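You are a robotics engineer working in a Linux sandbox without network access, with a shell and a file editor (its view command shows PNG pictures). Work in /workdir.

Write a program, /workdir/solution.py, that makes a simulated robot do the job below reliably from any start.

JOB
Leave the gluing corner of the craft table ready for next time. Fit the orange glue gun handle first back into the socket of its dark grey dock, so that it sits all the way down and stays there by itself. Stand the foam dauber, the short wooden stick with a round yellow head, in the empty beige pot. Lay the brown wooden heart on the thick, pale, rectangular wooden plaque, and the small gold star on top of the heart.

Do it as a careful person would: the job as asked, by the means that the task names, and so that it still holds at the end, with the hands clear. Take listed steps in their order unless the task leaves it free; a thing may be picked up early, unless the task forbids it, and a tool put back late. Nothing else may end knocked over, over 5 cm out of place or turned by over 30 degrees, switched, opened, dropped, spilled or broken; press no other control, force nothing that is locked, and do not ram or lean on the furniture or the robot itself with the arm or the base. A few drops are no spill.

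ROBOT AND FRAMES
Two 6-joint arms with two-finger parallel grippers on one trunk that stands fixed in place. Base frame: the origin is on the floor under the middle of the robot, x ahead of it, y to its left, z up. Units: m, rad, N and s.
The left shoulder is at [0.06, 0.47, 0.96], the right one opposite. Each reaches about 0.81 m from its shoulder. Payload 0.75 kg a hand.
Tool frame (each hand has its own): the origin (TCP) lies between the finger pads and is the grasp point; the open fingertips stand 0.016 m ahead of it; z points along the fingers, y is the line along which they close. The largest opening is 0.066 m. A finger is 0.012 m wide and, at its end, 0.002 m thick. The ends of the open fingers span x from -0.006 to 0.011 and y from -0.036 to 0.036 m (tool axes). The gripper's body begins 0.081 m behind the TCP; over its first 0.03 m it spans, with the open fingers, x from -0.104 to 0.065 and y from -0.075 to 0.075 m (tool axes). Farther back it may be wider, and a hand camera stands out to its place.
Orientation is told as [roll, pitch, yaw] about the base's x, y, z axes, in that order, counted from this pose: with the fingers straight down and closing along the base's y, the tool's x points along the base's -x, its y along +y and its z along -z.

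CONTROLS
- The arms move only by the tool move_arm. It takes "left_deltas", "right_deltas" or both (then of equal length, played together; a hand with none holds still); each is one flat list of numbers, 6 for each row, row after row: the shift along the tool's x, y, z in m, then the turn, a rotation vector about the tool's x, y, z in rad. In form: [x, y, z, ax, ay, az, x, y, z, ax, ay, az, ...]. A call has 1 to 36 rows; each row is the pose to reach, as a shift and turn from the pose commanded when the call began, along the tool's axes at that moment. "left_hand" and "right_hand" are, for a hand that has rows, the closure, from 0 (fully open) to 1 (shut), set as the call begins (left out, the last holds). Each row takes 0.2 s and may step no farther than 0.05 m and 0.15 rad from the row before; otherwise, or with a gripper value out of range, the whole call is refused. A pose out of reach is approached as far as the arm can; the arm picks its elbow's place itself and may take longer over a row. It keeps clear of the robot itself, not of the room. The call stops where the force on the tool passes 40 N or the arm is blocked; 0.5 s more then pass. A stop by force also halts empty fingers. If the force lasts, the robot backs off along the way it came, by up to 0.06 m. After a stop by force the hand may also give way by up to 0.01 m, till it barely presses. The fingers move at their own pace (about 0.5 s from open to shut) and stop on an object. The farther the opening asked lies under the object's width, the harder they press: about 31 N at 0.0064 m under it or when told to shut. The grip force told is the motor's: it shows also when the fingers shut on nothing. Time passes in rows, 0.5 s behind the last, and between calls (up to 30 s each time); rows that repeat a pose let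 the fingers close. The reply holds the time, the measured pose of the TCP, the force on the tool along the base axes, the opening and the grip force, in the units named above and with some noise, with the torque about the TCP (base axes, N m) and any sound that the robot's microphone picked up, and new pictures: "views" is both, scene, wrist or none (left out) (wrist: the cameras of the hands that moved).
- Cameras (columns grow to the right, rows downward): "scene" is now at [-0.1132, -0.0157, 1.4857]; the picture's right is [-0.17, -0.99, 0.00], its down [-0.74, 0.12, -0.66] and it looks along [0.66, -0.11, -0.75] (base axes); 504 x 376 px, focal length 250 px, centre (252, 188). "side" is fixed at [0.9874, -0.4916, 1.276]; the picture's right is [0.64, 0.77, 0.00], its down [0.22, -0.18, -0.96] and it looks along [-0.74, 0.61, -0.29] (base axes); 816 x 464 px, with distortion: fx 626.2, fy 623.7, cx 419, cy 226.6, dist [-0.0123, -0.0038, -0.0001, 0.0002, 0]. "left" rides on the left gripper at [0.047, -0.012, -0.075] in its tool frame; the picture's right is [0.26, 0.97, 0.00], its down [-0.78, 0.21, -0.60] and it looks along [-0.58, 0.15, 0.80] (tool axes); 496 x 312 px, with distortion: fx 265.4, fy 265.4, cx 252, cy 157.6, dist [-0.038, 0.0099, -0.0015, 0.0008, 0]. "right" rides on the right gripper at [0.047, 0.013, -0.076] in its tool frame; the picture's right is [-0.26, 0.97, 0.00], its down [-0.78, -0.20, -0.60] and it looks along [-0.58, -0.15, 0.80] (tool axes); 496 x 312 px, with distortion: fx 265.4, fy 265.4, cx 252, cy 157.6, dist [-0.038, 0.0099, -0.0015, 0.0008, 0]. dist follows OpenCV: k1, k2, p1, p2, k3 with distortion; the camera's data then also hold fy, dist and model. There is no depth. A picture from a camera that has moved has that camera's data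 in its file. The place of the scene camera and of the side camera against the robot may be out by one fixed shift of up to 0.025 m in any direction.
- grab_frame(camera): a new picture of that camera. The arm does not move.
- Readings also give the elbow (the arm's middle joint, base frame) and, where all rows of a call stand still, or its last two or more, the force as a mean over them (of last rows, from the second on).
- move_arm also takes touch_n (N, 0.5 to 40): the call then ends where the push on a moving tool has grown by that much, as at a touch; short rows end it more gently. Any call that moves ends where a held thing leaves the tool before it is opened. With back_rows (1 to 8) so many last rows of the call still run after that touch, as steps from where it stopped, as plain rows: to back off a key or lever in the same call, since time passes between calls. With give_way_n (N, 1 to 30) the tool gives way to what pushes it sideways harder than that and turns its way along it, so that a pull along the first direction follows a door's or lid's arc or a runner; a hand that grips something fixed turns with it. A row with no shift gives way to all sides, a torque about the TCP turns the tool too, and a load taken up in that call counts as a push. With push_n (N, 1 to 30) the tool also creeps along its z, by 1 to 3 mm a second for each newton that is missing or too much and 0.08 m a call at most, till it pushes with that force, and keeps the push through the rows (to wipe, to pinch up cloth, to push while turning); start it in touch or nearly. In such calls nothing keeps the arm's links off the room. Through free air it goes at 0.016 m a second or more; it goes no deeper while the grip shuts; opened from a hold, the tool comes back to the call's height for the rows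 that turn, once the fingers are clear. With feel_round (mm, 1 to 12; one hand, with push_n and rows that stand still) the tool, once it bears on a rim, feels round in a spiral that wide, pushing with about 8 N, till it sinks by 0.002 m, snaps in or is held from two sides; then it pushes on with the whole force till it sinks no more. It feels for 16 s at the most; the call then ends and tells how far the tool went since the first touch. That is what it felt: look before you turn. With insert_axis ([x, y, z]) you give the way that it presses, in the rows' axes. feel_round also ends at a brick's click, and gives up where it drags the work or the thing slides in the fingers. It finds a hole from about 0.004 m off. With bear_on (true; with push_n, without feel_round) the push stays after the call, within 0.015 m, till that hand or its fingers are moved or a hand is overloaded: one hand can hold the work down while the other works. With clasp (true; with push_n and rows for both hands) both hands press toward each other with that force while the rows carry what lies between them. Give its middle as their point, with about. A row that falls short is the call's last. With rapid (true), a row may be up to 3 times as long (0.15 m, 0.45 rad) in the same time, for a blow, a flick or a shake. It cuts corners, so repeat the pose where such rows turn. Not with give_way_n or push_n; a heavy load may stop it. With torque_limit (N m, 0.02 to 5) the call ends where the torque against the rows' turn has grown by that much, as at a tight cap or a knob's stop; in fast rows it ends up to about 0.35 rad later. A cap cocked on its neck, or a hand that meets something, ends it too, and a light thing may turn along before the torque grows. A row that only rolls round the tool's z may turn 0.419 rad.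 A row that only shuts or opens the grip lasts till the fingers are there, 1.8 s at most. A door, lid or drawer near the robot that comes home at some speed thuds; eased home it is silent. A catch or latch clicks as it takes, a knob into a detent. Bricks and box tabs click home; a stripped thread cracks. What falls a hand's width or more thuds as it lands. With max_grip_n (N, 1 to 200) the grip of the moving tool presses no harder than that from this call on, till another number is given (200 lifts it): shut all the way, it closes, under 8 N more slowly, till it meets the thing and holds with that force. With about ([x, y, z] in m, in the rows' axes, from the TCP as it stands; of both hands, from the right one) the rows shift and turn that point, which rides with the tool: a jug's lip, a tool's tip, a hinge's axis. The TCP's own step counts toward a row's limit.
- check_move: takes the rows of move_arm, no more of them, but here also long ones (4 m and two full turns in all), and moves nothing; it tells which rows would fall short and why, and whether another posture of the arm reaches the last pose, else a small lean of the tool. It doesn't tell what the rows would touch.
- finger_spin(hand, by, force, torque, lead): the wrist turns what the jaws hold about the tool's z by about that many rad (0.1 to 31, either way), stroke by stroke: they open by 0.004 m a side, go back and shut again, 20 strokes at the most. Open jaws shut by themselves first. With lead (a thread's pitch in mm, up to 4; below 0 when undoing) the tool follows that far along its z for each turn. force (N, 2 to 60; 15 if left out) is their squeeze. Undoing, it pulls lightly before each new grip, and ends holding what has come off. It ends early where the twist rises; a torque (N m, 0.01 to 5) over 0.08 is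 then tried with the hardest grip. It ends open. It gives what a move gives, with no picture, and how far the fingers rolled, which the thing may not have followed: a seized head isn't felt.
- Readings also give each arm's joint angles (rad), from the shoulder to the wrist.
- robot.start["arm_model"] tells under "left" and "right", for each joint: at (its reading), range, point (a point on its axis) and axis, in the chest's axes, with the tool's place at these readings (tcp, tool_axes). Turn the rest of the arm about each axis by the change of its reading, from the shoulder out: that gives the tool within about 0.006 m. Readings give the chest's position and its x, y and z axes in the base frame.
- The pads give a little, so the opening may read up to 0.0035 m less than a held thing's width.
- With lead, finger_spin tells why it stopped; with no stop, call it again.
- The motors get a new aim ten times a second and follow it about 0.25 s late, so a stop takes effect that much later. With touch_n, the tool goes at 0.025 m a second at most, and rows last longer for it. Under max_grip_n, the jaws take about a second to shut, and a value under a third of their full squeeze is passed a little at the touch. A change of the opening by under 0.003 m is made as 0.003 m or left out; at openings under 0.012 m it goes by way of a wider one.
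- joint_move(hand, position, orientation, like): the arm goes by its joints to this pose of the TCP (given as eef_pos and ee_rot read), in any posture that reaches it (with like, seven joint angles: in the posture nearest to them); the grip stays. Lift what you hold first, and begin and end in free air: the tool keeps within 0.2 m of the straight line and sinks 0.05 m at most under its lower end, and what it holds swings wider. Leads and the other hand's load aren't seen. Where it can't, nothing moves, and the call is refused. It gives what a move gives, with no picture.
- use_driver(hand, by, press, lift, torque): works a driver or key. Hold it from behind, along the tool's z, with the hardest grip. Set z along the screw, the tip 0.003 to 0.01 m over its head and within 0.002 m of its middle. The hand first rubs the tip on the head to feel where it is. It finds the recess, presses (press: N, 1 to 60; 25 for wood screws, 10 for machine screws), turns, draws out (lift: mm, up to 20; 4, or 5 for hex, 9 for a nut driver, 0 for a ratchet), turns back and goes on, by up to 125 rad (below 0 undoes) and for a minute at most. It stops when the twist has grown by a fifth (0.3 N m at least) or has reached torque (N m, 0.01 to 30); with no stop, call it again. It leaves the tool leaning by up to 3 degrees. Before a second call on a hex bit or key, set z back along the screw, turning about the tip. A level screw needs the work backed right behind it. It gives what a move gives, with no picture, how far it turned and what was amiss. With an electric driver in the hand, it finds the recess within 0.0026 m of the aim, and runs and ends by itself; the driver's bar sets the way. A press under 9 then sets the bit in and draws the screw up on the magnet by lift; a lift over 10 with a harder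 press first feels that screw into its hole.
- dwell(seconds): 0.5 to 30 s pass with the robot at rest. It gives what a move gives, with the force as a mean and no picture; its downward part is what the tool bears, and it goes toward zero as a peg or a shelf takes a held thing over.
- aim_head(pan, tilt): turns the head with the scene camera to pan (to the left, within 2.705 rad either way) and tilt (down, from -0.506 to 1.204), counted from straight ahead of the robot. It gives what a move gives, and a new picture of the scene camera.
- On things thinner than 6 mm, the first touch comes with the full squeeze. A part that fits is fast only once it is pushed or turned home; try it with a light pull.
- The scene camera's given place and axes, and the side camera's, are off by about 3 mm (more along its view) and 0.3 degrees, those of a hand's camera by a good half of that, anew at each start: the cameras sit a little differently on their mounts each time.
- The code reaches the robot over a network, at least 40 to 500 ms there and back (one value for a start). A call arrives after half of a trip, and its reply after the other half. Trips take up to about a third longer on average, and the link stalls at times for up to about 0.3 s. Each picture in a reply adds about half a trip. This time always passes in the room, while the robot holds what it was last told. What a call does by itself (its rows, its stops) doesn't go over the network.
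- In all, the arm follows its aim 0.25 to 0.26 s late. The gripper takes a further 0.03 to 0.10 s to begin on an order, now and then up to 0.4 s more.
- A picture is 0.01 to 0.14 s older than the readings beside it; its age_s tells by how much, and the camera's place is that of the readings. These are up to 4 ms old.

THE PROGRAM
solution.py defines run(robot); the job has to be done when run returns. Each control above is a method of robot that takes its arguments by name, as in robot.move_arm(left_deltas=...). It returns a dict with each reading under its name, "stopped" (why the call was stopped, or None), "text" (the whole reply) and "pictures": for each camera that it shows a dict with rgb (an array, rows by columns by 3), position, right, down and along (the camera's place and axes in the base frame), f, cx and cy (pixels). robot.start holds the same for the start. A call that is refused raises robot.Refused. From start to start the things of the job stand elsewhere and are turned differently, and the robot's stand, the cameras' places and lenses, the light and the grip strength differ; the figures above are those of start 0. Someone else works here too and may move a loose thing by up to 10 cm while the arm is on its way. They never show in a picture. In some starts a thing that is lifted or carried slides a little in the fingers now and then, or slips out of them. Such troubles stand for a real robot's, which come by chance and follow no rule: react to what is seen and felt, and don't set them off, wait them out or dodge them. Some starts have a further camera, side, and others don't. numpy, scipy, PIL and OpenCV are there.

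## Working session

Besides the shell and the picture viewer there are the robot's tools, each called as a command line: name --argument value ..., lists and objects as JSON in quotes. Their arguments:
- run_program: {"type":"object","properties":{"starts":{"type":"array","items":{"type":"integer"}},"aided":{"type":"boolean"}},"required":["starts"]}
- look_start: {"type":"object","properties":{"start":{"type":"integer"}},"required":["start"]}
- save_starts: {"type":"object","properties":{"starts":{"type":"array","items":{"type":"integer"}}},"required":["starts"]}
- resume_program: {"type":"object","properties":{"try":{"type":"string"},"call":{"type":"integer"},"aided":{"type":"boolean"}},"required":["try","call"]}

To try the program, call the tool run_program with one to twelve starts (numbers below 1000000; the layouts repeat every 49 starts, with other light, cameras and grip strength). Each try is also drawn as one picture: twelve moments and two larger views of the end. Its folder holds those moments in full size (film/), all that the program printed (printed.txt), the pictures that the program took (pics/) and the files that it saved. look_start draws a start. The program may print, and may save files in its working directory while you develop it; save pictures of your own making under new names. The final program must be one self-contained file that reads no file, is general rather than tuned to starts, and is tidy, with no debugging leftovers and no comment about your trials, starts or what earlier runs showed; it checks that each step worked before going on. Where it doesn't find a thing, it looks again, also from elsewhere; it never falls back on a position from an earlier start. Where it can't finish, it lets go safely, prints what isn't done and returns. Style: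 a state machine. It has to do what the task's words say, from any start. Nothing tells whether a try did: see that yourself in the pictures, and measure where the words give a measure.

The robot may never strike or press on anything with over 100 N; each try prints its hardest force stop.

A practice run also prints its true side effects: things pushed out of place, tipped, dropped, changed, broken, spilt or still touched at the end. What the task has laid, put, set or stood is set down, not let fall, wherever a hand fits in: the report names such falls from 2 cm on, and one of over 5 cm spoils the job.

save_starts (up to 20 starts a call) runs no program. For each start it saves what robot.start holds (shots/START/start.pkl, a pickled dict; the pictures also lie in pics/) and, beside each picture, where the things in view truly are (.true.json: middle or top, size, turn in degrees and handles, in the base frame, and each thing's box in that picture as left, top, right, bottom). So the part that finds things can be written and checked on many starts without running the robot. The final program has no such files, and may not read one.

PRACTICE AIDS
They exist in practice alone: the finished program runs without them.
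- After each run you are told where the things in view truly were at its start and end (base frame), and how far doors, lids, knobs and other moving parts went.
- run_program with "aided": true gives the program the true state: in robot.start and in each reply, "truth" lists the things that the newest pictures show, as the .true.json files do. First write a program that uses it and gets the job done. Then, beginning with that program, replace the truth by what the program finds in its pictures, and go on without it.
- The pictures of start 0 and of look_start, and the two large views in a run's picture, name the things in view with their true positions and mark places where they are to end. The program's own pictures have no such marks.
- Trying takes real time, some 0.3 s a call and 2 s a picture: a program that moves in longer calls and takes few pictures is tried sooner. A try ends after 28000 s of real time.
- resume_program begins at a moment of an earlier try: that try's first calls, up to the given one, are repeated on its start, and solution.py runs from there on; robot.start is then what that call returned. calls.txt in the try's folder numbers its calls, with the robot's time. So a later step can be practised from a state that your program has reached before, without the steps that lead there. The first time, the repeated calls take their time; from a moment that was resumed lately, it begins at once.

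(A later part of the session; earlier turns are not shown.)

```bash
cd /workdir; cat src/p7_job.py
```

```text
# ---------------------------------------------------------------------------------- the job

State = enum.Enum('State', 'SURVEY PLAN SEARCH PUSH REACH GRIP CARRY LOWER RELEASE RECOVER INSPECT FINISH')
MOST_TRANSITIONS, MOST_PICKS, MOST_SEARCHES, MOST_LOWERINGS, MOST_INSPECTIONS = 300, 14, 4, 4, 3


class Job:
    """The state machine. Each state is a method that returns the next one."""

    def __init__(self, robot):
        self.world = World(robot.start)
        self.driver = Driver(robot, self.world)
        self.step = self.leg = self.shove = self.seat = self.origin = self.width = None
        self.fallen, self.given_up, self.views, self.watched_from = set(), set(), {}, []
        self.shunned = {step.thing: [] for step in STEPS}
        self.count = Counter()

    def run(self, state=State.SURVEY):
        for _ in range(MOST_TRANSITIONS):
            if state is State.FINISH:
                break
            state = self.attempt(getattr(self, state.name.lower())) or State.RECOVER
        self.finish()

    @staticmethod
    def attempt(action, *arguments):
        """The result of an action, or None if it meets with a setback or can't be worked out from what is known."""
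        try:
            return action(*arguments)
        except (Setback, LookupError, ValueError) as setback:
            print(f'{action.__name__}: {setback}')
            return None

    # Looking.

    def look(self, camera, wanted):
        """Takes a picture; returns the things that it bears out, and those that have moved or are gone.

        A flat thing shows too faintly to be called gone unless it is looked for.
        """
        world, before = self.world, self.world.things()
        view = self.views[camera] = self.driver.picture(camera)
        seen = world.see(view, wanted, self.fallen)
        changed = {name for name in world.known - seen - set(world.holder)
                   if (world.is_gone(view, name, 0.25) if name in wanted
                       else SHAPES[name].height > 0.03 and world.is_gone(view, name))}
        for name in seen - set(world.holder):
            if name not in before or norm(world.thing(name)[:3, 3] - before[name][:3, 3]) > 0.025:
                changed.add(name)
            elif camera != 'scene' and world.evidence(view, name).is_plain(name):
                world.confirmed.add(name)
        world.confirmed -= changed
        return seen, changed

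    def free_hands(self, target):
        """The empty hands, the nearer first."""
        return sorted(set(SIDES) - set(self.world.holder.values()), key=lambda side: norm(SHOULDER[side] - target))

    def aim_hand(self, side, target, distance, elevation, avoid=()):
        """Points a hand's camera at a point; returns whether it found a way to."""
        for tool in itertools.islice(viewpoints(self.world, side, target, distance, elevation, avoid), 3):
            goal = joint_angles(side, tool)
            if find_route(Clutter(self.world, side), self.world.joints(side), goal, OPEN):
                self.driver.travel(side, goal, **{f'{side}_hand': 0.0})
                return True
        return False

    def look_at(self, target, wanted, distance=0.27, avoid=()):
        """Looks at a point with whichever free hand can; returns what look does, and the direction of view."""
        for side in self.free_hands(target):
            if OTHER[side] not in self.world.holder.values():
                self.driver.park(OTHER[side])
            if self.aim_hand(side, target, distance, 55, avoid):
                return *self.look(side, wanted), unit(target - self.world.tool(side)[:3, 3])
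        return set(), set(), Z

    def watchers(self, target):
        """The cameras that watch a held thing: the other hand's, aimed from a new side, or the head's; and its own."""
        side = self.leg.side
        if not self.aim_hand(OTHER[side], target, 0.27 if self.step.rim else 0.23, 35, self.watched_from):
            return ['scene', side]
        self.watched_from.append(unit(target - self.world.tool(OTHER[side])[:3, 3]))
        return [OTHER[side], side]

    def has_slid(self):
        """Whether the fingers tell that their hold has changed since it was last seen."""
        return abs(self.world.opening[self.leg.side] - self.width) > 0.0004

    def watch(self, cameras, wanted):
        """Looks at the held thing with these cameras; returns whether they bear out how it is held."""
        world, name = self.world, self.step.thing
        world.may_slide(name, 2.0 if self.has_slid() else 0.6)
        self.width = world.opening[self.leg.side]
        for camera in cameras:
            self.look(camera, wanted)
        return world.check_hold([self.views[camera] for camera in cameras], name)

    def confirm(self, name):
        """Checks a thing from close by, from up to three directions; forgets it if it isn't there."""
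        world, tried, misses = self.world, [], 0
        while name in world.known - world.confirmed and len(tried) < 3 and misses < 2:
            target = apply(world.thing(name), SHAPES[name].middle)
            seen, changed, direction = self.look_at(target, {name}, 0.19 + SHAPES[name].extent, tried)
            tried.append(direction)
            misses += name in changed - seen
        if name not in world.confirmed:
            world.known.discard(name)
        return name in world.confirmed

    def missing(self):
        """The things whose places aren't sure, and that are still worth seeking."""
        needed = {'dock', *(name for step in self.open_steps()[:1] for name in (step.thing, step.support))}
        return [name for name in SHAPES if not self.world.is_sure(name)
                and self.count['searches', name] < (MOST_SEARCHES if name in needed else 1)]

    def overview(self):
        """Looks with the head, the free hands out of its way."""
        for side in self.free_hands(Z):
            self.driver.park(side)
        return self.look('scene', set(SHAPES) - set(self.world.holder))

    # Judging.

    def is_done(self, step):
        world = self.world
        if not {step.thing, step.support} <= world.known or step.thing in world.holder:
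            return False
        on_support = inv(world.thing(step.support)) @ world.thing(step.thing)
        off = on_support[:3, 3] - step.seat
        return (norm(off[:2]) < step.play and abs(off[2]) < 0.005 and on_support[2, 2] > math.cos(12 * DEG)
                and (step.thing != 'gun' or on_support[0, 0] > 0.9))

    def open_steps(self):
        return [step for step in STEPS if not self.is_done(step) and step.thing not in self.given_up]

    def goal(self):
        """Where the held thing is to end, by the latest that is known of its support."""
        return self.seat if self.leg.relay else self.world.thing(self.step.support) @ self.seat

    def backed_off_freely(self, side, tool, opening, most):
        """The tool pose backed off as far as the arm and the things around allow, up to the most."""
        clutter = Clutter(self.world, side)
        for distance in np.arange(most, 0.03, -0.015):
            pose = backed_off(tool, distance)
            if np.isfinite(strain(side, pose, 0.03)) and clutter.gap_at(pose, opening) > 0.012:
                return pose
        return backed_off(tool, 0.04)

    # The states.

    def survey(self):
        for side in SIDES:
            self.driver.park(side)
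        self.driver.call('aim_head', pan=0.0, tilt=0.85)
        self.overview()
        for side in SIDES:
            target = np.r_[np.mean(WORK_AREA, 0), TABLE] + 0.15 * SHOULDER[side] * Y - 0.04 * X
            if self.aim_hand(side, target, 0.34, 60):
                self.look(side, set(SHAPES))
            self.driver.park(side)
        return State.PLAN

    def plan(self):
        if self.missing():
            return State.SEARCH
        if not self.open_steps():
            return State.INSPECT
        step = self.step = self.open_steps()[0]
        self.count['picks', step.thing] += 1
        if ({step.thing, step.support} <= self.world.known and step.support not in self.given_up
                and self.count['picks', step.thing] <= MOST_PICKS):
            planner = CarryPlanner(self.world, step)
            askew = SHAPES[step.thing].is_flat and self.world.thing(step.thing)[2, 2] < math.cos(8 * DEG)
            self.shove = planner.plan_push() if askew else None
            self.leg = None if self.shove else planner.plan(self.shunned[step.thing])
            if self.leg:
                return State.REACH
            self.shove = self.shove or planner.plan_push()
            if self.shove:
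                return State.PUSH
        self.given_up.add(step.thing)
        return State.PLAN

    def search(self):
        """Finds a missing thing: where it was last, with the head, then all over the table's corner."""
        world, name = self.world, self.missing()[0]
        last = world.thing(name)[:3, 3] if name in world.base else np.r_[np.mean(WORK_AREA, 0), TABLE]
        if not self.confirm(name):
            self.count['searches', name] += 1
            self.overview()
            places = sorted(world.table_points(0.13, 0.0), key=lambda place: norm(place - last))
            for target in [last, *places[:10]]:
                if self.confirm(name):
                    break
                self.look_at(target, {name}, avoid=[-Z] * (self.count['searches', name] % 2 == 0))
                self.fallen |= {name} & set(GRASPS)
        if self.confirm(name):
            self.count['searches', name] = 0
        return State.CARRY if world.holder else State.PLAN

    def push(self):
        """Shifts a thing that leans on another, or that can't be grasped where it is."""
        world, name, (side, start, stroke) = self.world, self.step.thing, self.shove
        planned = world.thing(name)
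        tool = planned @ start
        self.driver.park(OTHER[side])
        far = self.backed_off_freely(side, tool, OPEN, 0.12)
        self.driver.travel(side, joint_angles(side, far), **{f'{side}_hand': 0.0})
        self.look(side, {name})
        self.driver.set_fingers(side, 0.0)
        self.driver.arrive(side, backed_off(tool, 0.035), GENTLE, 0.004, 0.005)
        _, changed = self.look(side, {name})
        moved = difference(world.thing(name), planned)[:3]
        if not changed and norm(moved) < 0.01:
            tool = shift(moved) @ tool
            self.driver.arrive(side, tool, SLOW, 0.003, 0.0015)
            self.driver.slide(side, shift(stroke) @ tool, SLOW, learn=False)
            world.put(name, shift(PUSH * unit(stroke)) @ world.thing(name), TUMBLED)
            world.confirmed.discard(name)
            self.fallen.add(name)
        self.driver.slide(side, self.backed_off_freely(side, world.tool(side), 0.0, 0.1), GENTLE)
        return State.PLAN

    def reach(self):
        """Brings the open fingers round the thing by stages, and draws back if it has been moved meanwhile."""
        world, name, (side, grasp, _) = self.world, self.step.thing, self.leg
        planned, entry = world.thing(name), entry_pose(name, IDENTITY, grasp)
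        self.driver.park(OTHER[side])
        far = self.backed_off_freely(side, planned @ entry, OPEN, 0.15)
        self.driver.travel(side, joint_angles(side, far), **{f'{side}_hand': 0.0})
        stages = [(backed_off(planned @ entry, 0.065), GENTLE, 0.008, 0.005),
                  (backed_off(planned @ entry, 0.028), GENTLE, 0.003, 0.005),
                  (backed_off(planned @ entry, 0.009), SLOW, 0.002, 0.005)]
        stages += [(planned @ entry, SLOW, 0.003, 0.0022)] * (name == 'heart')
        for stage, (pose, *care) in enumerate(stages):
            seen, changed = self.look(side, {name})
            moved = difference(world.thing(name), planned)
            lost = stage > 1 and name not in seen
            if changed or lost or norm(moved[:3]) > 0.012 or norm(moved[3:]) > 12 * DEG:
                if lost:
                    world.confirmed.discard(name)
                    self.shunned[name].append((side, grasp))
                self.driver.slide(side, far, GENTLE)
                return State.PLAN
            self.driver.arrive(side, world.thing(name) @ inv(planned) @ pose, *care,
                               **{f'{side}_hand': float(1 - GRASPS[name].opening / OPEN)})
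        target = world.thing(name) @ grasp
        if name == 'star':
            self.driver.slide(side, shift(-0.001 * Z) @ target, SLOW, learn=False)
        elif norm(self.driver.arrive(side, target, SLOW, 0.003, 0.0022)) > 0.006:
            raise Setback(f'the fingers are held up on their way round the {name}')
        return State.GRIP

    def grip(self):
        world, name, (side, grasp, _) = self.world, self.step.thing, self.leg
        grasps, self.origin = GRASPS[name], world.thing(name)
        self.driver.set_fingers(side, 0.0, grasps.force)
        if name == 'star' and 0.001 < world.opening[side] < 0.007:
            self.topple(side)
        if not grasps.widths[0] < world.opening[side] < grasps.widths[1]:
            self.shunned[name].append((side, grasp))
            self.fallen.add(name)
            raise Setback(f'the fingers have shut to {world.opening[side]:.3f} m, which does not fit the {name}')
        in_hand = inv(world.tool(side)) @ self.origin
        world.hold(name, side, shift(-(in_hand @ grasp)[1, 3] * Y) @ in_hand)
        self.fallen.discard(name)
        self.count['lowerings'], self.watched_from, self.width = 0, [], world.opening[side]
        self.lift()
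        return State.CARRY

    def topple(self, side):
        """Tips over a flat thing that stands on its edge between the fingers."""
        self.driver.set_fingers(side, 0.016)
        self.driver.slide(side, shift(0.014 * Z) @ self.world.tool(side), SLOW)
        self.driver.slide(side, self.world.tool(side) @ shift(0.016 * Y), SLOW)

    def lift(self):
        """Raises the held thing straight up, clear of its support's rim if it is near that."""
        world, side, step = self.world, self.leg.side, self.step
        thing, support = world.thing(step.thing), world.thing(step.support)
        near = norm(thing[:2, 3] - support[:2, 3]) < 0.035
        top = support[2, 3] + step.seat[2] + step.rim + HOVER if near else TABLE + 0.04
        rise = max(top - apply(thing, SHAPES[step.thing].solids.corners)[:, 2].min(), 0.005)
        self.driver.slide(side, shift(rise * Z) @ world.tool(side), 0.6 * GENTLE)

    def carry(self):
        """Takes the held thing to just over its place."""
        world, step, side = self.world, self.step, self.leg.side
        if self.missing():
            return State.SEARCH
        self.count['lowerings'] += 1
        if self.count['lowerings'] > 3 * MOST_LOWERINGS:
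            return State.FINISH
        if SHAPES[step.thing].is_flat:
            self.watch([side], {step.thing})
        elif self.has_slid():
            self.watch(self.watchers(apply(world.thing(step.thing), SHAPES[step.thing].middle)), {step.thing})
            self.lift()
        self.driver.park(OTHER[side])
        planner = CarryPlanner(world, step)
        grasp = inv(world.in_hand(step.thing))
        goal = planner.end_of(self.leg, grasp)
        if goal is None or step.support not in world.known or self.count['lowerings'] > MOST_LOWERINGS:
            self.shunned[step.thing].append(self.leg[:2])
            goal = planner.best_stop(side, grasp, self.origin)
            self.leg = self.leg._replace(stop=goal)
        self.seat = goal if self.leg.relay else inv(planner.support) @ goal
        rise = 0.04 if self.leg.relay else step.rim + HOVER
        self.driver.travel(side, joint_angles(side, shift(rise * Z) @ goal @ grasp))
        return State.LOWER

    def lower(self):
        """Sets the held thing down by stages, watched by its own hand and by the other, or else by the head."""
        world, step, side = self.world, self.step, self.leg.side
        name, planned, rim = step.thing, self.goal(), 0.0 if self.leg.relay else step.rim
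        wanted = {name} if self.leg.relay else {name, step.support}
        target, tight = apply(planned, min(SHAPES[name].height, 0.08) / 2 * Z) + rim * Z, rim and name == 'gun'
        tolerance = 0.006 if self.leg.relay else 0.0015 if tight else 0.003
        for stage, (height, leeway) in enumerate(((0.016, 2.5), (0.008, 1.5), (0.003, 1 if rim else 1.5))):
            if stage == 0 or stage == 1 and tight:
                cameras = self.watchers(target)
            if not self.watch(cameras, wanted) and self.count['lowerings'] < 3:
                raise Setback(f'the pictures do not show how the {name} is held')
            if wanted.intersection(self.missing()) or norm(self.goal()[:3, 3] - planned[:3, 3]) > 0.015:
                self.lift()
                return State.CARRY
            self.hold_over(rim + height + 0.002 * (rim > 0), leeway * tolerance)
        if rim:
            self.driver.slide(side, self.tool_over(rim - 0.012), SLOW, learn=False)
            if world.thing(name)[2, 3] > self.goal()[2, 3] + rim - 0.005:
                raise Setback(f'the {name} has caught on the rim')
        if rim > 0.03:
            self.hold_over(0.012, 0.003, 0.6 * GENTLE)
        for depth in (0.002, 0.005):
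            self.driver.slide(side, self.tool_over(-depth), SLOW, learn=False)
            if world.thing(name)[2, 3] < self.goal()[2, 3] + 0.0015:
                break
        if world.thing(name)[2, 3] > self.goal()[2, 3] + 0.007:
            raise Setback(f'the {name} does not go all the way down')
        return State.RELEASE

    def tool_over(self, height):
        """The tool's pose that has the held thing at this height over its goal."""
        return shift(height * Z) @ self.goal() @ inv(self.world.in_hand(self.step.thing))

    def hold_over(self, height, tolerance, pace=SLOW):
        origin = self.world.in_hand(self.step.thing)[:3, 3]
        self.driver.arrive(self.leg.side, self.tool_over(height), pace, tolerance, 0.004, origin)

    def release(self):
        """Opens the fingers, draws back and looks at the result."""
        world, name, side = self.world, self.step.thing, self.leg.side
        held, goal, opening = world.thing(name), self.goal(), GRASPS[name].release
        yaw = difference(held, goal)[5]
        world.put(name, nudge(goal, np.r_[held[:2, 3] - goal[:2, 3], 0, 0, 0, yaw]), SET_DOWN)
        world.confirmed.discard(name)
        if goal[2, 2] < 0.9:
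            self.fallen.add(name)
        self.driver.set_fingers(side, opening)
        tool = entry_pose(name, world.thing(name), world.tool(side))
        if name == 'heart':
            self.driver.slide(side, shift(0.002 * Z) @ tool, SLOW)
        self.driver.slide(side, backed_off(tool, 0.035), 0.6 * GENTLE)
        self.driver.slide(side, self.backed_off_freely(side, tool, OPEN, 0.13), GENTLE, **{f'{side}_hand': 0.0})
        if norm(world.q[OTHER[side]] - PARKED) > 0.2:
            self.look(OTHER[side], {name})
        self.look(side, {name})
        self.confirm(name)
        return State.PLAN

    def recover(self):
        """Gets the working hand free again: with its thing, if it still has it."""
        world = self.world
        self.count['recoveries'] += 1
        if self.count['recoveries'] > 30:
            return State.FINISH
        for name, side in list(world.holder.items()):
            if world.opening[side] < GRASPS[name].widths[0]:
                world.put(name, shift(np.r_[world.thing(name)[:2, 3], TABLE]), NEWLY_FOUND)
                world.known.discard(name)
                self.fallen.add(name)
            else:
                self.lift()
                return State.CARRY
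        for side in SIDES:
            self.draw_back(side)
        world.confirmed -= {self.step.thing} if self.step else set()
        return State.PLAN if world.overview else State.SURVEY

    def put_back(self, name, side):
        """Lowers a held thing onto a free place on the table; returns its pose there."""
        world = self.world
        goal = CarryPlanner(world, self.step).best_stop(side, inv(world.in_hand(name)), self.origin)
        tool = goal @ inv(world.in_hand(name))
        self.lift()
        self.driver.park(OTHER[side])
        self.driver.travel(side, joint_angles(side, shift(0.04 * Z) @ tool))
        self.driver.arrive(side, tool, SLOW, 0.005, 0.003)
        return goal

    def put_down(self, side):
        """Lowers a held thing straight down onto whatever lies under it."""
        clutter, tool, opening = Clutter(self.world, side), self.world.tool(side), self.world.opening[side]
        poses = (shift(-drop * Z) @ tool for drop in np.arange(0, tool[2, 3] - TABLE, 0.003))
        self.driver.slide(side, next((T for T in poses if clutter.gap_at(T, opening, 0.0) < 0.001), tool), SLOW)

    def draw_back(self, side):
        """Opens an empty hand and takes it up from among the things."""
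        tool = self.world.tool(side)
        if tool[2, 3] < TABLE + 0.2:
            self.driver.set_fingers(side, GRASPS[self.step.thing].release if self.step else OPEN)
            self.driver.slide(side, self.backed_off_freely(side, tool, OPEN, 0.1), 0.6 * GENTLE)

    def inspect(self):
        """With the hands clear, checks that what was done still holds."""
        self.count['inspections'] += 1
        self.overview()
        again = (self.open_steps() or self.missing()) and self.count['inspections'] < MOST_INSPECTIONS
        return State.PLAN if again else State.FINISH

    def finish(self):
        """Leaves the hands empty and clear, and says what isn't done."""
        for name, side in list(self.world.holder.items()):
            if self.attempt(self.put_back, name, side) is None:
                self.attempt(self.put_down, side)
            self.world.put(name, self.world.thing(name), TUMBLED)
            self.attempt(self.driver.set_fingers, side, GRASPS[name].release)
        for action, side in itertools.product((self.draw_back, self.driver.park), SIDES):
            self.attempt(action, side)
        undone = [step.words for step in STEPS if not self.is_done(step)]
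        print('Not done: ' + '; '.join(undone) + '.' if undone else 'The gluing corner is ready.')


def run(robot):
    Job(robot).run()
```

```bash
cd /workdir; grep -n "gold" src/*.py; grep -n "def viewpoints" -A62 src/p5_planning.py; grep -n "def lowest_first" -A12 src/*.py
```

```text
src/p2_shapes.py:11:    'gold': [((-0.90, 0.25), (-0.10, 0.60), (0.23, 1.40)), ((0.12, 0.30), (-0.20, -0.05), (-0.25, -0.05))],
src/p2_shapes.py:202:    shape.spots('gold', np.vstack([0.35 * points[::2], 0 * Z]) + STAR_TOP * Z)
346:def viewpoints(world, side, target, distance, elevation, avoid=()):
347-    """Tool poses that give this hand's camera a free view of the target, the best first.
348-
349-    Views along the directions in avoid come late.
350-    """
351-    rolls = np.array([turn(roll * DEG * Z) @ turn(-5 * DEG * X) for roll in range(0, 360, 20)])
352-    cameras, costs = [], []
353-    for scale, rise, heading in itertools.product((0.85, 1, 1.2, 1.45), range(20, 90, 10), range(0, 360, 15)):
354-        outward = turn(heading * DEG * Z) @ turn((90 + rise) * DEG * Y)
355-        cameras.append(shift(target) @ outward @ shift(-scale * distance * Z) @ rolls)
356-        again = sum(10 * max(outward[:3, 2] @ direction - 0.7, 0) for direction in avoid)
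357-        costs.append((math.log(scale) / 0.25) ** 2 + ((rise - elevation) / 20) ** 2 + again)
358-    cameras = np.concatenate(cameras)
359-    tools = cameras @ inv(world.mount[side])
360-    travel = norm(joint_angles(side, tools) - world.joints(side), axis=1)
361-    costs = np.repeat(costs, len(rolls)) + strain(side, tools) + 0.4 * travel
362-    clutter = Clutter(world, side)
363-    screens = [(SHAPES[name].solids, T) for name, T in world.things().items()] + world.arm(OTHER[side])
364-    screens = [(body, inv(T)) for body, T in screens if body.gap(apply(inv(T), target[None])) > 0.02]
365-    aims = target + np.vstack([0.02 * circle(Z, 4), 0 * Z])
366-    floor = 0.06 if world.is_mapped() else 0.14
367-    for k, in lowest_first(costs, 400):
368-        eye = cameras[k][:3, 3]
369-        hidden = np.any([body.hides(apply(T, eye), apply(T, aims)) for body, T in screens], axis=0)
370-        if hidden.sum() <= 1 and clutter.gap_at(tools[k], OPEN, floor) > 0.035:
371-            yield tools[k]
372-
373-
src/p5_planning.py:93:def lowest_first(costs, count):
src/p5_planning.py-94-    """The indices of the lowest finite costs."""
src/p5_planning.py-95-    order = np.argsort(costs, axis=None)[:count]
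src/p5_planning.py-96-    return [np.unravel_index(k, costs.shape) for k in order if np.isfinite(costs.flat[k])]
src/p5_planning.py-97-
src/p5_planning.py-98-
src/p5_planning.py-99-class Ends:
src/p5_planning.py-100-    """Poses in which a leg may end, and the least that it costs to go on from each.
src/p5_planning.py-101-
src/p5_planning.py-102-    The full cost of going on takes long to work out; that is done by check, when it is first asked for.
src/p5_planning.py-103-    """
src/p5_planning.py-104-
src/p5_planning.py-105-    def __init__(self, poses, onward=0.0, check=None):
```

```bash
cd /workdir; sed -n 1,40p src/p2_shapes.py; cat src/p3_pictures.py
```

```text
# ---------------------------------------------------------------------------------- the things

# Ranges of log brightness, log red/green and log green/blue, each against the table's colour.
# Further sets of ranges are for the look of a surface that mirrors the light or lies in shadow.
PALE = ((-0.25, 0.20), (-0.06, 0.10), (-0.10, 0.14))
BLACK, GREY = ((-2.50, -0.75), (-0.25, 0.35), (-0.45, 0.20)), ((-1.50, -0.12), (-0.22, 0.14), (-0.45, 0.02))
ORANGE = [((-0.85, 0.15), (0.16, 0.95), (0.14, 0.90)), ((0.05, 0.30), (0.08, 0.20), (0.14, 0.40))]
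COLOURS = {
    'orange': ORANGE,
    'copper': [*ORANGE, ((-1.30, -0.10), (0.25, 0.95), (0.28, 1.00))],
    'gold': [((-0.90, 0.25), (-0.10, 0.60), (0.23, 1.40)), ((0.12, 0.30), (-0.20, -0.05), (-0.25, -0.05))],
    'dark': [BLACK, GREY],
    'black': [BLACK],
    'grey': [GREY],
    'yellow': [((-0.80, 0.20), (-0.10, 0.40), (0.33, 1.40))],
    'beige': [((-0.90, 0.10), (0.02, 0.45), (0.05, 0.58))],
    'shade': [((-2.20, -0.35), (0.02, 0.45), (-0.08, 0.45))],
    'brown': [((-0.95, -0.08), (0.15, 0.65), (-0.08, 0.30))],
    'plain': [((-1.60, 0.30), (-0.25, 0.65), (-0.45, 0.16))],
    'pale': [PALE],
    'pine': [PALE, ((-0.30, -0.05), (0.02, 0.20), (0.04, 0.27)), ((-0.70, -0.25), (0.10, 0.30), (0.05, 0.30))],
}
SMOOTH, CREASE, TUBE = range(3)


class Shape:
    """A thing's bodies, sample points on its edges, and spots of known colour.

    An edge sample has a direction, the normals of the two faces that meet there and a radius of rounding.
    """

    def __init__(self, symmetry=1):
        self.symmetry = symmetry
        self.rests = [np.eye(4)]   # the ways in which it can be set down
        self.props = []            # and further ways in which it may end up after a fall
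        self._bodies, self._edges, self._spots = [], [], []

    def line(self, a, b, normal1, normal2, count, radius=0.0, kind=CREASE):
        for u in (np.arange(count) + 0.5) / max(count, 1):
            self._edges.append(np.r_[a + (b - a) * u, unit(b - a), normal1, normal2, radius, kind])
# ---------------------------------------------------------------------------------- pictures

ORIENTATIONS = 8


class View:
    """One picture as from a pinhole camera. World.prepare sets its pose and what the robot hides."""

    def __init__(self, camera, picture):
        self.camera = camera
        self.focal = np.array([picture['f'], picture.get('fy', picture['f'])], float)
        self.centre = np.array([picture['cx'], picture['cy']], float) - 0.5
        rgb = np.ascontiguousarray(picture['rgb'][..., :3])
        if 'dist' in picture:
            matrix = np.array([[self.focal[0], 0, self.centre[0]], [0, self.focal[1], self.centre[1]], [0, 0, 1]])
            rgb = cv2.undistort(rgb, matrix, np.array(picture['dist'], float))
        self.size = np.array(rgb.shape[1::-1])
        self.rgb = cv2.GaussianBlur(rgb.astype(np.float32), (0, 0), 0.5)
        self.image = cv2.GaussianBlur(np.sqrt(rgb.astype(np.float32) / 255), (0, 0), 0.6)
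        self.given = shift(picture['position'])
        axes = np.c_[picture['right'], picture['down'], picture['along']]
        self.given[:3, :3] = Rotation.from_matrix(axes).as_matrix()
        self.pose = self.given
        self.blocked = np.zeros(rgb.shape[:2], np.uint8)
        self.table_colour, self.grain = np.median(self.rgb, (0, 1)), 0.003
        self._maps = {}

    @property
    def eye(self):
        return self.pose[:3, 3]

    def local(self, points):
        return (points - self.eye) @ self.pose[:3, :3]

    def project(self, points):
        local = self.local(points)
        pixels = local[..., :2] / np.maximum(local[..., 2:], 0.005) * self.focal + self.centre
        return np.where(local[..., 2:] > 0.005, pixels, -999.0)

    def pixel_size(self, point):
        return max(self.local(point)[2], 0.03) / self.focal[0]

    def across(self, points, directions):
        """For edges: their normals in the picture, and how far they move along these per metre of shift."""
        local = self.local(points)
        rates = np.eye(2, 3) - local[:, :2, None] / local[:, None, 2:] * Z
        rates = (rates * self.focal[:, None] / local[:, None, 2:]) @ self.pose[:3, :3].T
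        normals = unit(np.einsum('nij,nj->ni', rates, directions))[:, ::-1] * (1, -1)
        return normals, np.einsum('ni,nij->nj', normals, rates)

    @staticmethod
    def at(image, pixels):
        if pixels.size == 0:
            return np.zeros(pixels.shape[:-1] + image.shape[2:])
        flat = pixels.astype(np.float32).reshape(len(pixels), -1, 2)
        values = cv2.remap(image, flat, None, cv2.INTER_LINEAR, borderMode=cv2.BORDER_REPLICATE)
        return values.reshape(pixels.shape[:-1] + image.shape[2:])

    def shows(self, points):
        """Which points fall into the picture and beside the robot."""
        pixels = self.project(points)
        columns, rows = np.clip(pixels + 0.5, 0, self.size - 1).astype(int).T
        return ((pixels > 3) & (pixels < self.size - 4)).all(1) & (self.blocked[rows, columns] == 0)

    def block(self, points, margin):
        """Marks the part of the picture that a convex body covers, with a margin in pixels."""
        pixels = self.project(points[self.local(points)[:, 2] > 0.008])
        if len(pixels) > 2:
            hull = cv2.convexHull(np.round(pixels).astype(np.int32))
            cv2.fillConvexPoly(self.blocked, hull, 255)
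            cv2.polylines(self.blocked, [hull], True, 255, int(2 * margin + 1))

    def fork(self):
        """A copy in which more can be blocked."""
        twin = copy.copy(self)
        twin.blocked, twin._maps = self.blocked.copy(), {}
        return twin

    def sample_table(self, points, earlier):
        """Takes the table's colour and the strength of its grain from points on it, or else from an earlier view."""
        pixels = self.project(points)
        if len(pixels) >= 40:
            colours = self.at(self.rgb, pixels)
            self.table_colour = np.median(colours[colours[:, 1] >= np.percentile(colours[:, 1], 30)], 0)
            step = self.at(self.image, pixels + 0.35) - self.at(self.image, pixels - 0.35)
            self.grain = float(np.clip(np.percentile(norm(step, axis=1), 35), 0.002, 0.008))
        elif earlier:
            self.table_colour, self.grain = earlier
        self._maps = {}
        return self.table_colour, self.grain

    def find_edges(self, pixels, normals, reach):
        """The offsets along the normals, and the strengths, of the likeliest edges within reach."""
        steps = np.arange(-reach - 1, reach + 1.01, 0.5)
        lines = pixels[:, None] + steps[:, None] * normals[:, None]
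        along = (normals[:, ::-1] * (1, -1))[:, None]
        profile = sum(self.at(self.image, lines + k * along) for k in (-1, 0, 1)) / 3
        slope = norm(profile[:, 2:] - profile[:, :-2], axis=2)
        before, middle, after, steps = slope[:, :-2], slope[:, 1:-1], slope[:, 2:], steps[2:-2]
        merit = (middle >= before) * (middle >= after) * np.sqrt(middle) * np.exp(-(steps / reach) ** 2)
        best = np.arange(len(pixels)), merit.argmax(1)
        bend = np.minimum(before[best] - 2 * middle[best] + after[best], -1e-6)
        offsets = steps[best[1]] + np.clip(0.25 * (before[best] - after[best]) / bend, -0.5, 0.5)
        return offsets, np.where(merit[best] > 0, middle[best], 0)

    def sureness(self, strengths):
        """From 0 to 1: how far edges of these strengths stand out from the grain."""
        return strengths ** 2 / (strengths ** 2 + (3 * self.grain) ** 2)

    def _framed(self, maps, neutral):
        maps = np.where(self.blocked == 0, np.array(maps, np.float32), np.float32(neutral))
        maps[:, [0, -1], :] = maps[:, :, [0, -1]] = neutral
        return maps

    def edge_maps(self, tolerance):
        """For each orientation: how surely an edge lies within the tolerance (pixels) of each pixel."""
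        if tolerance not in self._maps:
            dx, dy = (cv2.Sobel(self.image, cv2.CV_32F, k, 1 - k, scale=1 / 8) for k in (1, 0))
            angles = np.arange(ORIENTATIONS) * math.pi / ORIENTATIONS
            slopes = np.array([norm(dx * math.cos(a) + dy * math.sin(a), axis=2) for a in angles])
            slopes = np.maximum(slopes - 1.4 * np.roll(slopes, ORIENTATIONS // 2, 0), 0) * (self.blocked == 0)
            disc = cv2.getStructuringElement(cv2.MORPH_ELLIPSE, (2 * (tolerance // 2) + 1,) * 2)
            self._maps[tolerance] = self._framed(
                [cv2.GaussianBlur(cv2.dilate(s / (s + 4 * self.grain), disc), (0, 0), 0.3 + 0.35 * tolerance)
                 for s in slopes.astype(np.float32)], 0.15)
        return self._maps[tolerance]

    def colour_maps(self):
        """For each of COLOURS: how well each pixel fits it."""
        if 'colours' not in self._maps:
            red, green, blue = np.log((self.rgb + 12) / (self.table_colour + 12)).transpose(2, 0, 1)
            measures = ((red, 0.15), (red - green, 0.05), (green - blue, 0.07))

            def fit(ranges):
                return np.exp(-sum(((value - np.clip(value, *bounds)) / soft) ** 2
                                   for (value, soft), bounds in zip(measures, ranges)))

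            self._maps['colours'] = self._framed([np.max([*map(fit, looks)], 0) for looks in COLOURS.values()], 0.35)
        return self._maps['colours']

    def mean_of(self, maps, layers, points, offsets):
        """For each offset: the mean that the maps hold at the points shifted by it, each point in its own layer."""
        shifts = (offsets @ self.pose[:3, :3]).T.astype(np.float32)
        local = self.local(points).T.astype(np.float32)[:, None] + shifts[..., None]
        depth = np.maximum(local[2], np.float32(0.005))
        column, row = (np.clip(local[k] / depth * np.float32(self.focal[k]) + np.float32(self.centre[k] + 0.5),
                               0, self.size[k] - 1).astype(np.int32) for k in (0, 1))
        return maps.ravel()[(layers * self.size[1] + row) * self.size[0] + column].mean(1)

    def colour_fit(self, spots, colours, offsets):
        """For each offset: how well the spots, shifted by it, show all of their colours."""
        fits = [self.mean_of(self.colour_maps(), colour, spots[colours == colour], offsets) for colour in set(colours)]
        return np.prod(fits, 0) ** (1 / len(fits))

    def edge_layers(self, points, directions):
        normals = self.across(points, directions)[0]
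        return np.round(np.arctan2(normals[:, 1], normals[:, 0]) * ORIENTATIONS / math.pi).astype(int) % ORIENTATIONS

    def overlay(self, points, directions, span, most_roll):
        """The pixels at which edge samples fit best, with the picture shifted by up to span and somewhat rolled."""
        maps = np.pad(self.edge_maps(3), ((0, 0), (2 * span,) * 2, (2 * span,) * 2), constant_values=0.15)
        rolled, options = copy.copy(self), []
        for roll in np.linspace(-most_roll, most_roll, 9):
            rolled.pose = self.pose @ turn(roll * Z)
            pixels = rolled.project(points)
            starts = np.clip(np.round(pixels), -span, self.size + span - 1).astype(int) + span
            total = sum(maps[layer, row:row + 2 * span + 1, column:column + 2 * span + 1]
                        for layer, (column, row) in zip(rolled.edge_layers(points, directions), starts))
            options.append((-total.max(), pixels + np.unravel_index(total.argmax(), total.shape)[::-1] - span))
        return cheaper(*options)[1]

    def match(self, name, pose, offsets, tolerance):
        """How well a thing fits the picture when its pose is shifted by each of the offsets."""
        shape = SHAPES[name]
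        colour = self.colour_fit(apply(pose, shape.spot), shape.spot_colour, offsets)
        scores = np.zeros(len(offsets))
        likely = np.flatnonzero(colour > 0.42)
        tiles = np.floor(offsets[likely] / 0.12) @ (1, 100, 10000)
        for tile in np.unique(tiles):
            group = likely[tiles == tile]
            middle = offsets[group].mean(0)
            eye = apply(inv(pose), self.eye - middle)
            points, directions = shape.contour(eye)
            keep = np.flatnonzero(~shape.solids.hides(eye, points))
            if len(keep) < 8:
                continue
            keep = keep[::len(keep) // 70 + 1]
            points, directions = apply(pose, points[keep]), directions[keep] @ pose[:3, :3].T
            layers = self.edge_layers(points + middle, directions)
            edges = self.mean_of(self.edge_maps(tolerance), layers, points, offsets[group])
            scores[group] = (0.15 + edges) * colour[group] ** (2 if name == 'star' else 0.7)
        return scores

    def candidates(self, name, poses, offsets, count):
        """The best-fitting distinct poses among all of the poses, each shifted by all of the offsets."""
        tolerance = int(np.clip(round(0.003 / self.pixel_size(poses[0][:3, 3] + offsets.mean(0))), 1, 7))
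        found = []
        for pose in poses:
            scores = self.match(name, pose, offsets, tolerance)
            for _ in range(3):
                k = scores.argmax()
                if scores[k] > 0.2:
                    found.append((scores[k], shift(offsets[k]) @ pose))
                scores[norm(offsets - offsets[k], axis=1) < 0.012] = 0
        distinct = []
        for _, pose in sorted(found, key=lambda item: -item[0]):
            steps = [difference(pose, other) for other in distinct]
            if len(distinct) < count and all(norm(step[:3]) > 0.008 or norm(step[3:]) > 0.3 for step in steps):
                distinct.append(pose)
        return distinct


def resting_poses(name, height, rest):
    """A thing that rests this way at the origin of a surface of this height, in all of its turns."""
    shape = SHAPES[name]
    period = 2 * math.pi if rest[2, 2] < 0.9 else 2 * math.pi / shape.symmetry if shape.symmetry else 0.01
    yaws = np.linspace(0, period, math.ceil(period * max(shape.extent, 0.03) / 0.006), endpoint=False)
    return [shift(height * Z) @ turn(yaw * Z) @ rest for yaw in yaws]
```

```bash
cd /workdir; cat dev/wrap.py dev/rep.py dev/ih.py dev/hold.py dev/regress.py dev/lg.sh; ls runs | tail -30
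```

```text
# ======================= development wrapper (not part of the final program) =======================
import faulthandler, pickle, time, sys, builtins, traceback
faulthandler.dump_traceback_later(3400, exit=True)
np.set_printoptions(precision=1, suppress=True, linewidth=220)
_LOG = open('log.txt', 'w', buffering=1); _EV = []; _N = [0]; _T0 = time.time(); _JOB = []
def _log(*a): builtins.print(*a, file=_LOG)
def print(*a): _log('PRINT', *a); builtins.print(*a)
_call = Driver.call
def _c(self, control, **k):
    _N[0] += 1
    if _N[0] > 1500 or time.time() - _T0 > 3000: raise SystemExit('too many calls')
    r = _call(self, control, **k); _EV.append(('call', _N[0], control, k, {a: b for a, b in r.items() if a != 'pictures'}))
    if r.get('pictures'): _EV.append(('pic', _N[0], r['pictures']))
    if r.get('stopped'): _log('  STOPPED', r['stopped'])
    return r
Driver.call = _c
_follow = Driver.follow
def _f(self, side, path, pace, **o):
    q0 = self.world.q[side].copy()
    try: _follow(self, side, path, pace, **o)
    finally:
        r = [e for e in _EV if e[0] == 'call'][-1][4]; q = self.world.q[side]; d = difference(tool_pose(side, q), tool_pose(side, path[-1]))
        _EV.append(('follow', _N[0], side, q0, np.array(path), q.copy(), self.aim[side].copy(), self.lag[side].heading.copy()))
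        _log('  %3d t%.0f %s to' % (_N[0], r['time'], side[0]), self.world.tool(side)[:3, 3] * 1000, 'err', d[:3] * 1000, '%.1fdeg' % (norm(d[3:]) / DEG), 'F', np.round(r[side + '_contact_force']).astype(int), 'w %.1f' % (r[side + '_grip_width'] * 1000))
Driver.follow = _f
_sf = Driver.set_fingers
def _s(self, side, opening, force=200):
    try: _sf(self, side, opening, force)
    finally:
        r = [e for e in _EV if e[0] == 'call'][-1][4]; _log('  %3d fingers %s -> %.1f force %s' % (_N[0], side, r[side + '_grip_width'] * 1000, r[side + '_finger_force']), *(truth({'gun': 'glue gun', 'dauber': 'foam', 'heart': 'heart', 'star': 'star'}[_JOB[0].step.thing]) if _JOB[0].step else []))
Driver.set_fingers = _s
_see = World.see
def _w(self, view, wanted, fallen=()):
    def snap(): return {a: copy.deepcopy(b) for a, b in vars(self).items() if a != 'overview'}
    before = snap(); old = {n: self.thing(n) for n in self.known}; t = time.time(); seen = _see(self, view, wanted, fallen)
    _EV.append(('see', _N[0], view.camera, set(wanted), set(fallen), before, snap(), set(seen))); o = ''
    for n in SHAPES:
        if n not in self.known: continue
        e = self.evidence(view, n)
        if e.share > .1 or n in wanted:
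            d = difference(self.thing(n), old[n]) if n in old else None
            o += ' |%s%s %d %d %d%s' % (n[:3].upper() if n in wanted else n[:3], '' if n in seen else '?', *(np.array(e) * 99), ' new %s' % (self.thing(n)[:3, 3] * 1000) if d is None else ' d%.1f,%.1f' % (norm(d[:3]) * 1000, norm(d[3:]) / DEG))
    _log('  %3d SEE %s %.1fs%s' % (_N[0], view.camera, time.time() - t, o))
    return seen
World.see = _w
def _rel(w, name):
    T = {t['name']: t for e in [e for e in _EV if e[0] == 'call'][-40:] for t in e[4].get('truth', [])}
    now = {t['name']: t for t in [e for e in _EV if e[0] == 'call'][-1][4].get('truth', [])}
    if name != 'gun' or 'glue gun' not in now or 'glue dock' not in T: return []
    g, E = now['glue gun'], w.thing('gun'); true = np.array(g['centre']) - np.r_[T['glue dock']['top'][:2], .86]
    return ['ERR', (apply(E, (.0065, 0, .0685)) - w.thing('dock')[:3, 3] - true) * 1000, 'yaw %.0f' % ((math.atan2(E[1, 0], E[0, 0]) / DEG + 270 - g['yaw']) % 360 - 180), 'tilt', E[:2, 2] / DEG, g.get('tilt')]
_ch = World.check_hold
def _h(self, views, name):
    t = time.time(); a, T = self.borne_out(views, name), self.thing(name); r = _ch(self, views, name); d = difference(self.thing(name), T)
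    _log('  %3d HOLD %.2f -> %.2f d%.1f,%.1f %.1fs' % (_N[0], a, self.borne_out(views, name), norm(d[:3]) * 1000, norm(d[3:]) / DEG, time.time() - t), *_rel(self, name))
    _EV.append(('hold', _N[0], {a: copy.deepcopy(b) for a, b in vars(self).items() if a != 'overview'})); return r
World.check_hold = _h
def _snap(job):
    return pickle.dumps(({a: b for a, b in vars(job.world).items() if a != 'overview'}, (job.driver.aim, {s: vars(l) for s, l in job.driver.lag.items()}),
            {a: (tuple(b) if a in ('leg', 'shove') and b else STEPS.index(b) if a == 'step' and b else b) for a, b in vars(job).items() if a not in ('world', 'driver', 'views')}))
def _events(name):
    import glob
    return pickle.load(open(glob.glob('/workdir/runs/%s*/ev.pkl' % name)[0], 'rb'))
def _restore(robot, name, n):
    ev = _events(name); job = Job(type('R', (), {'start': ev[0][2]})); job.driver.robot = robot; state = None
    st = [e for e in ev if e[0] == 'state' and e[1] == n]
    if st:
        w, d, j = pickle.loads(st[0][3]); state = State[st[0][2]]; vars(job.world).update(w); job.driver.aim = d[0]; [vars(job.driver.lag[s]).update(d[1][s]) for s in SIDES]; vars(job).update(j)
        job.leg = job.leg and Leg(*job.leg); job.shove = job.shove and Push(*job.shove); job.step = None if job.step is None else STEPS[job.step]
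    else:
        vars(job.world).update([e for e in ev if e[0] == 'see' and e[1] <= n][-1][6]); job.world.read(robot.start)
        for e in ev:
            if e[0] == 'follow' and e[1] <= n: job.driver.aim[e[2]], job.driver.lag[e[2]].heading = e[6], e[7]; job.driver.lag[e[2]].learn(e[5] - e[6], e[4][-1] - e[3], e[5] - e[3])
    v = [View('scene', e[2]['scene']) for e in ev if e[0] == 'pic' and 'scene' in e[2] and e[1] <= n]
    if v: job.world.overview = v[0]; job.world.prepare(v[0])
    _EV.append(ev[0]); _EV.extend(e for e in ev if e[0] == 'pic' and 'scene' in e[2] and e[1] <= n); _N[0] = n
    return job, state
def truth(word):
    r = [e for e in _EV if e[0] == 'call'][-1][4]
    return [(t['centre'], t['yaw'], t.get('tilt')) for t in r.get('truth', []) if word in t['name'] and 'centre' in t and 'yaw' in t and 'dock' not in t['name']][:1]
for _st in State:
    def _mk(fn, nm):
        def g(self):
            _log('%s (%.0fs) %s' % (nm, time.time() - _T0, self.step.thing if self.step else ''))
            _EV.append(('state', _N[0], nm, _snap(self)))
            try: r = fn(self)
            except (LookupError, ValueError): _log(traceback.format_exc()); builtins.print('BUG', traceback.format_exc()[-300:]); raise
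            if nm == 'PLAN' and r is State.REACH:
                T = self.world.thing(self.step.thing) @ self.leg.grasp
                _log('  leg', self.step.thing, self.leg.side, 'relay to %s z-axis %s' % (self.leg.stop[:3, 3] * 1000, self.leg.stop[:3, 2]) if self.leg.relay else '', 'tilt %.0f' % (math.acos(-T[2, 2]) / DEG), 'at', self.leg.grasp[:3, 3] * 1000, 'roll %.0f' % (math.asin(T[2, 1]) / DEG), 'q', joint_angles(self.leg.side, T).round(2).tolist())
            if nm == 'PLAN' and r is State.PUSH: _log('  push', self.shove.side, (self.world.thing(self.step.thing) @ self.shove.start)[:3, 2:].T * 1000, self.shove.stroke * 1000)
            return r
        g.__name__ = nm
        return g
    setattr(Job, _st.name.lower(), _mk(getattr(Job, _st.name.lower()), _st.name))
def run(robot):
    state = None
    if RESUME: job, state = _restore(robot, *RESUME)
    else: job = Job(robot); _EV.append(('start', 0, robot.start))
    _JOB.append(job)
    try:
        if ONLY: ONLY(job)
        else: job.run(*[state] * bool(state))
    except BaseException:
        _log(traceback.format_exc()); raise
    finally:
        for n in job.world.base:
            T = job.world.thing(n); _log('END', n, T[:3, 3] * 1000, 'yaw %.0f tilt %.1f' % (math.atan2(T[1, 0], T[0, 0]) / DEG, math.acos(min(T[2, 2], 1)) / DEG))
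        pickle.dump(_EV, open('ev.pkl', 'wb')); builtins.print('calls', _N[0], 'real %.0fs' % (time.time() - _T0))
ONLY = RESUME = None
# replay helpers
from draw import *
import copy
def events(run):
    d=glob.glob('/workdir/runs/%s*'%run); assert len(d)==1,d
    import builtins
    class U(pickle.Unpickler):
        def find_class(s,m,n):
            try: return super().find_class(m,n)
            except Exception: return getattr(sol,n)
    return U(open(d[0]+'/ev.pkl','rb')).load()
def world(snap):
    w=World.__new__(World); vars(w).update(copy.deepcopy(snap)); w.overview=None; vars(w).setdefault("table_look",{}); return w
def sees(ev):
    pics={e[1]:e[2] for e in ev if e[0]=='pic'}; calls={e[1]:e[4] for e in ev if e[0]=='call'}
    return {e[1]:dict(cam=e[2],wanted=e[3],fallen=e[4],before=e[5],after=e[6],seen=e[7],pic=pics[e[1]][e[2]],reply=calls[e[1]]) for e in ev if e[0]=='see'}
if __name__=='__main__':
    S=sees(events(sys.argv[1])); ims=[]; mode=os.environ.get('M','after'); sc=float(os.environ.get('S',1.25))
    for n in map(int,sys.argv[2:]):
        s=S[n]; v=View(s['cam'],s['pic'])
        if mode=='redo':
            w=world(s['before']); seen=w.see(v,s['wanted'],s['fallen']); print(n,seen,{k:np.round(w.evidence(v,k),2).tolist() for k in w.known if w.outline(v,k)[2]>.1})
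        else: w=world(s[mode])
        w.prepare(v); ims.append(draw(w,v,sc,text='%d %s'%(n,s['cam'])))
    montage(ims,int(os.environ.get('C',2)),'/tmp/v.png')
# ih.py RUN from to : true gun yaw/centre against the read hand
from rep import *
ev=events(sys.argv[1]); side=sys.argv[4]
for e in ev:
    if e[0]=='call' and int(sys.argv[2])<=e[1]<=int(sys.argv[3]):
        t=[t for t in e[4].get('truth',[]) if t['name']=='glue gun']
        H=read_pose(e[4],side); q=joint_angles(side,H)
        if t: t=t[0]; a=math.radians(t['yaw']-90); v=H[:3,:3].T@np.array([math.cos(a),math.sin(a),0]); print(e[1],'c in hand',(apply(inv(H),t['centre'])*1000).round(),'axis angle in hand %.0f'%(math.atan2(v[0],v[2])/DEG),'tilt',t.get('tilt'),'w %.1f'%(e[4][side+'_grip_width']*1000),'q',q.round(2))
# hold.py THING mode runs.. : scores of held things in pairs of views; mode 'p' perturbs the hold and searches
from rep import *
name,mode=sys.argv[1:3]; rng=np.random.default_rng(0); out=[]
for run in sys.argv[3:]:
    S=sees(events(run)); k=0
    for n,s in S.items():
        t=S.get(n+1)
        if not t or name not in s['before']['holder'] or t['cam']!=s['before']['holder'][name] or s['cam']==t['cam']: continue
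        w=world(t['after']); V=[View(u['cam'],u['pic']) for u in (s,t)]; [w.prepare(v) for v in V]
        b=w.borne_out(V,name); k+=1
        if mode=='s': out.append([b,w.evidence(V[0],name).score,w.evidence(V[0],name).share,w.evidence(V[1],name).share]); continue
        if k%3!=1: continue
        T=w.thing(name); side=w.holder[name]; sc=1 if name in('gun','dauber') else .3
        st=np.r_[rng.uniform(-.018,.018)*sc,0,rng.uniform(-.018,.018)*sc,np.radians(rng.uniform(-1,1,3)*(12,30,12))]
        w.hold(name,side,shift(PAD)@inv(nudge(IDENTITY,st))@shift(-PAD)@w.in_hand(name)); b0=w.borne_out(V,name); t0=time.time(); w.search_in_hand(V,name)
        E=w.thing(name); d=difference(E,T); a=norm(d[3:])/DEG if name!='dauber' else math.acos(min(1,E[:3,2]@T[:3,2]))/DEG
        print(run,n,s['cam'],'rec %.2f pert %.2f found %.2f  off %.1f mm %.1f deg  %.1fs'%(b,b0,w.borne_out(V,name),norm(d[:3])*1000,a,time.time()-t0),flush=True)
if out: print(name,len(out)); print(np.percentile(out,[0,5,10,25,50,90],axis=0).T.round(2))
# replays see() on stored pictures and compares with what was stored
from rep import *
for run in sys.argv[1:]:
    S=sees(events(run)); bad=0; t=time.time()
    for n,s in S.items():
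        if s['cam']=='scene' and n>10: continue
        w=world(s['before']); v=View(s['cam'],s['pic']); seen=w.see(v,s['wanted'],s['fallen']); a=world(s['after'])
        d={k:norm(difference(w.thing(k),a.thing(k))[:3])*1000 for k in w.known&a.known}
        if seen!=s['seen'] or max(d.values(),default=0)>2: print(run,n,s['cam'],'+',seen-s['seen'],'-',s['seen']-seen,{k:round(x) for k,x in d.items() if x>2})
    print(run,len(S),'%.0fs'%(time.time()-t))
#!/bin/bash
# lg.sh RUN from to [keep-regex]
awk -v a=$2 -v b=$3 '{n=$1+0; if (n>0) cur=n; if (cur>=a && cur<=b) print}' /workdir/runs/$1*/log.txt | python -c "
import sys,re
keep='${4:-^$}'
for l in sys.stdin:
    l=re.sub(r' \|([a-z]{3})(\??)[^|\n]*?(?= \||$)',lambda m:m.group(0) if re.search(keep,m.group(1)) else '',l.rstrip())
    print(re.sub(r' +',' ',l)[:200])"
018_start9
019_start19
019_start20
019_start21
019_start22
020_start11
020_start23
020_start24
020_start25
020_start26
020_start9
021_start11
021_start22
021_start26
021_start9
022_start24
022_start26
022_start27
022_start28
022_start30
022_start35
023_start29
023_start31
023_start32
023_start33
023_start34
023_start36
023_start37
023_start38
023_start39
```

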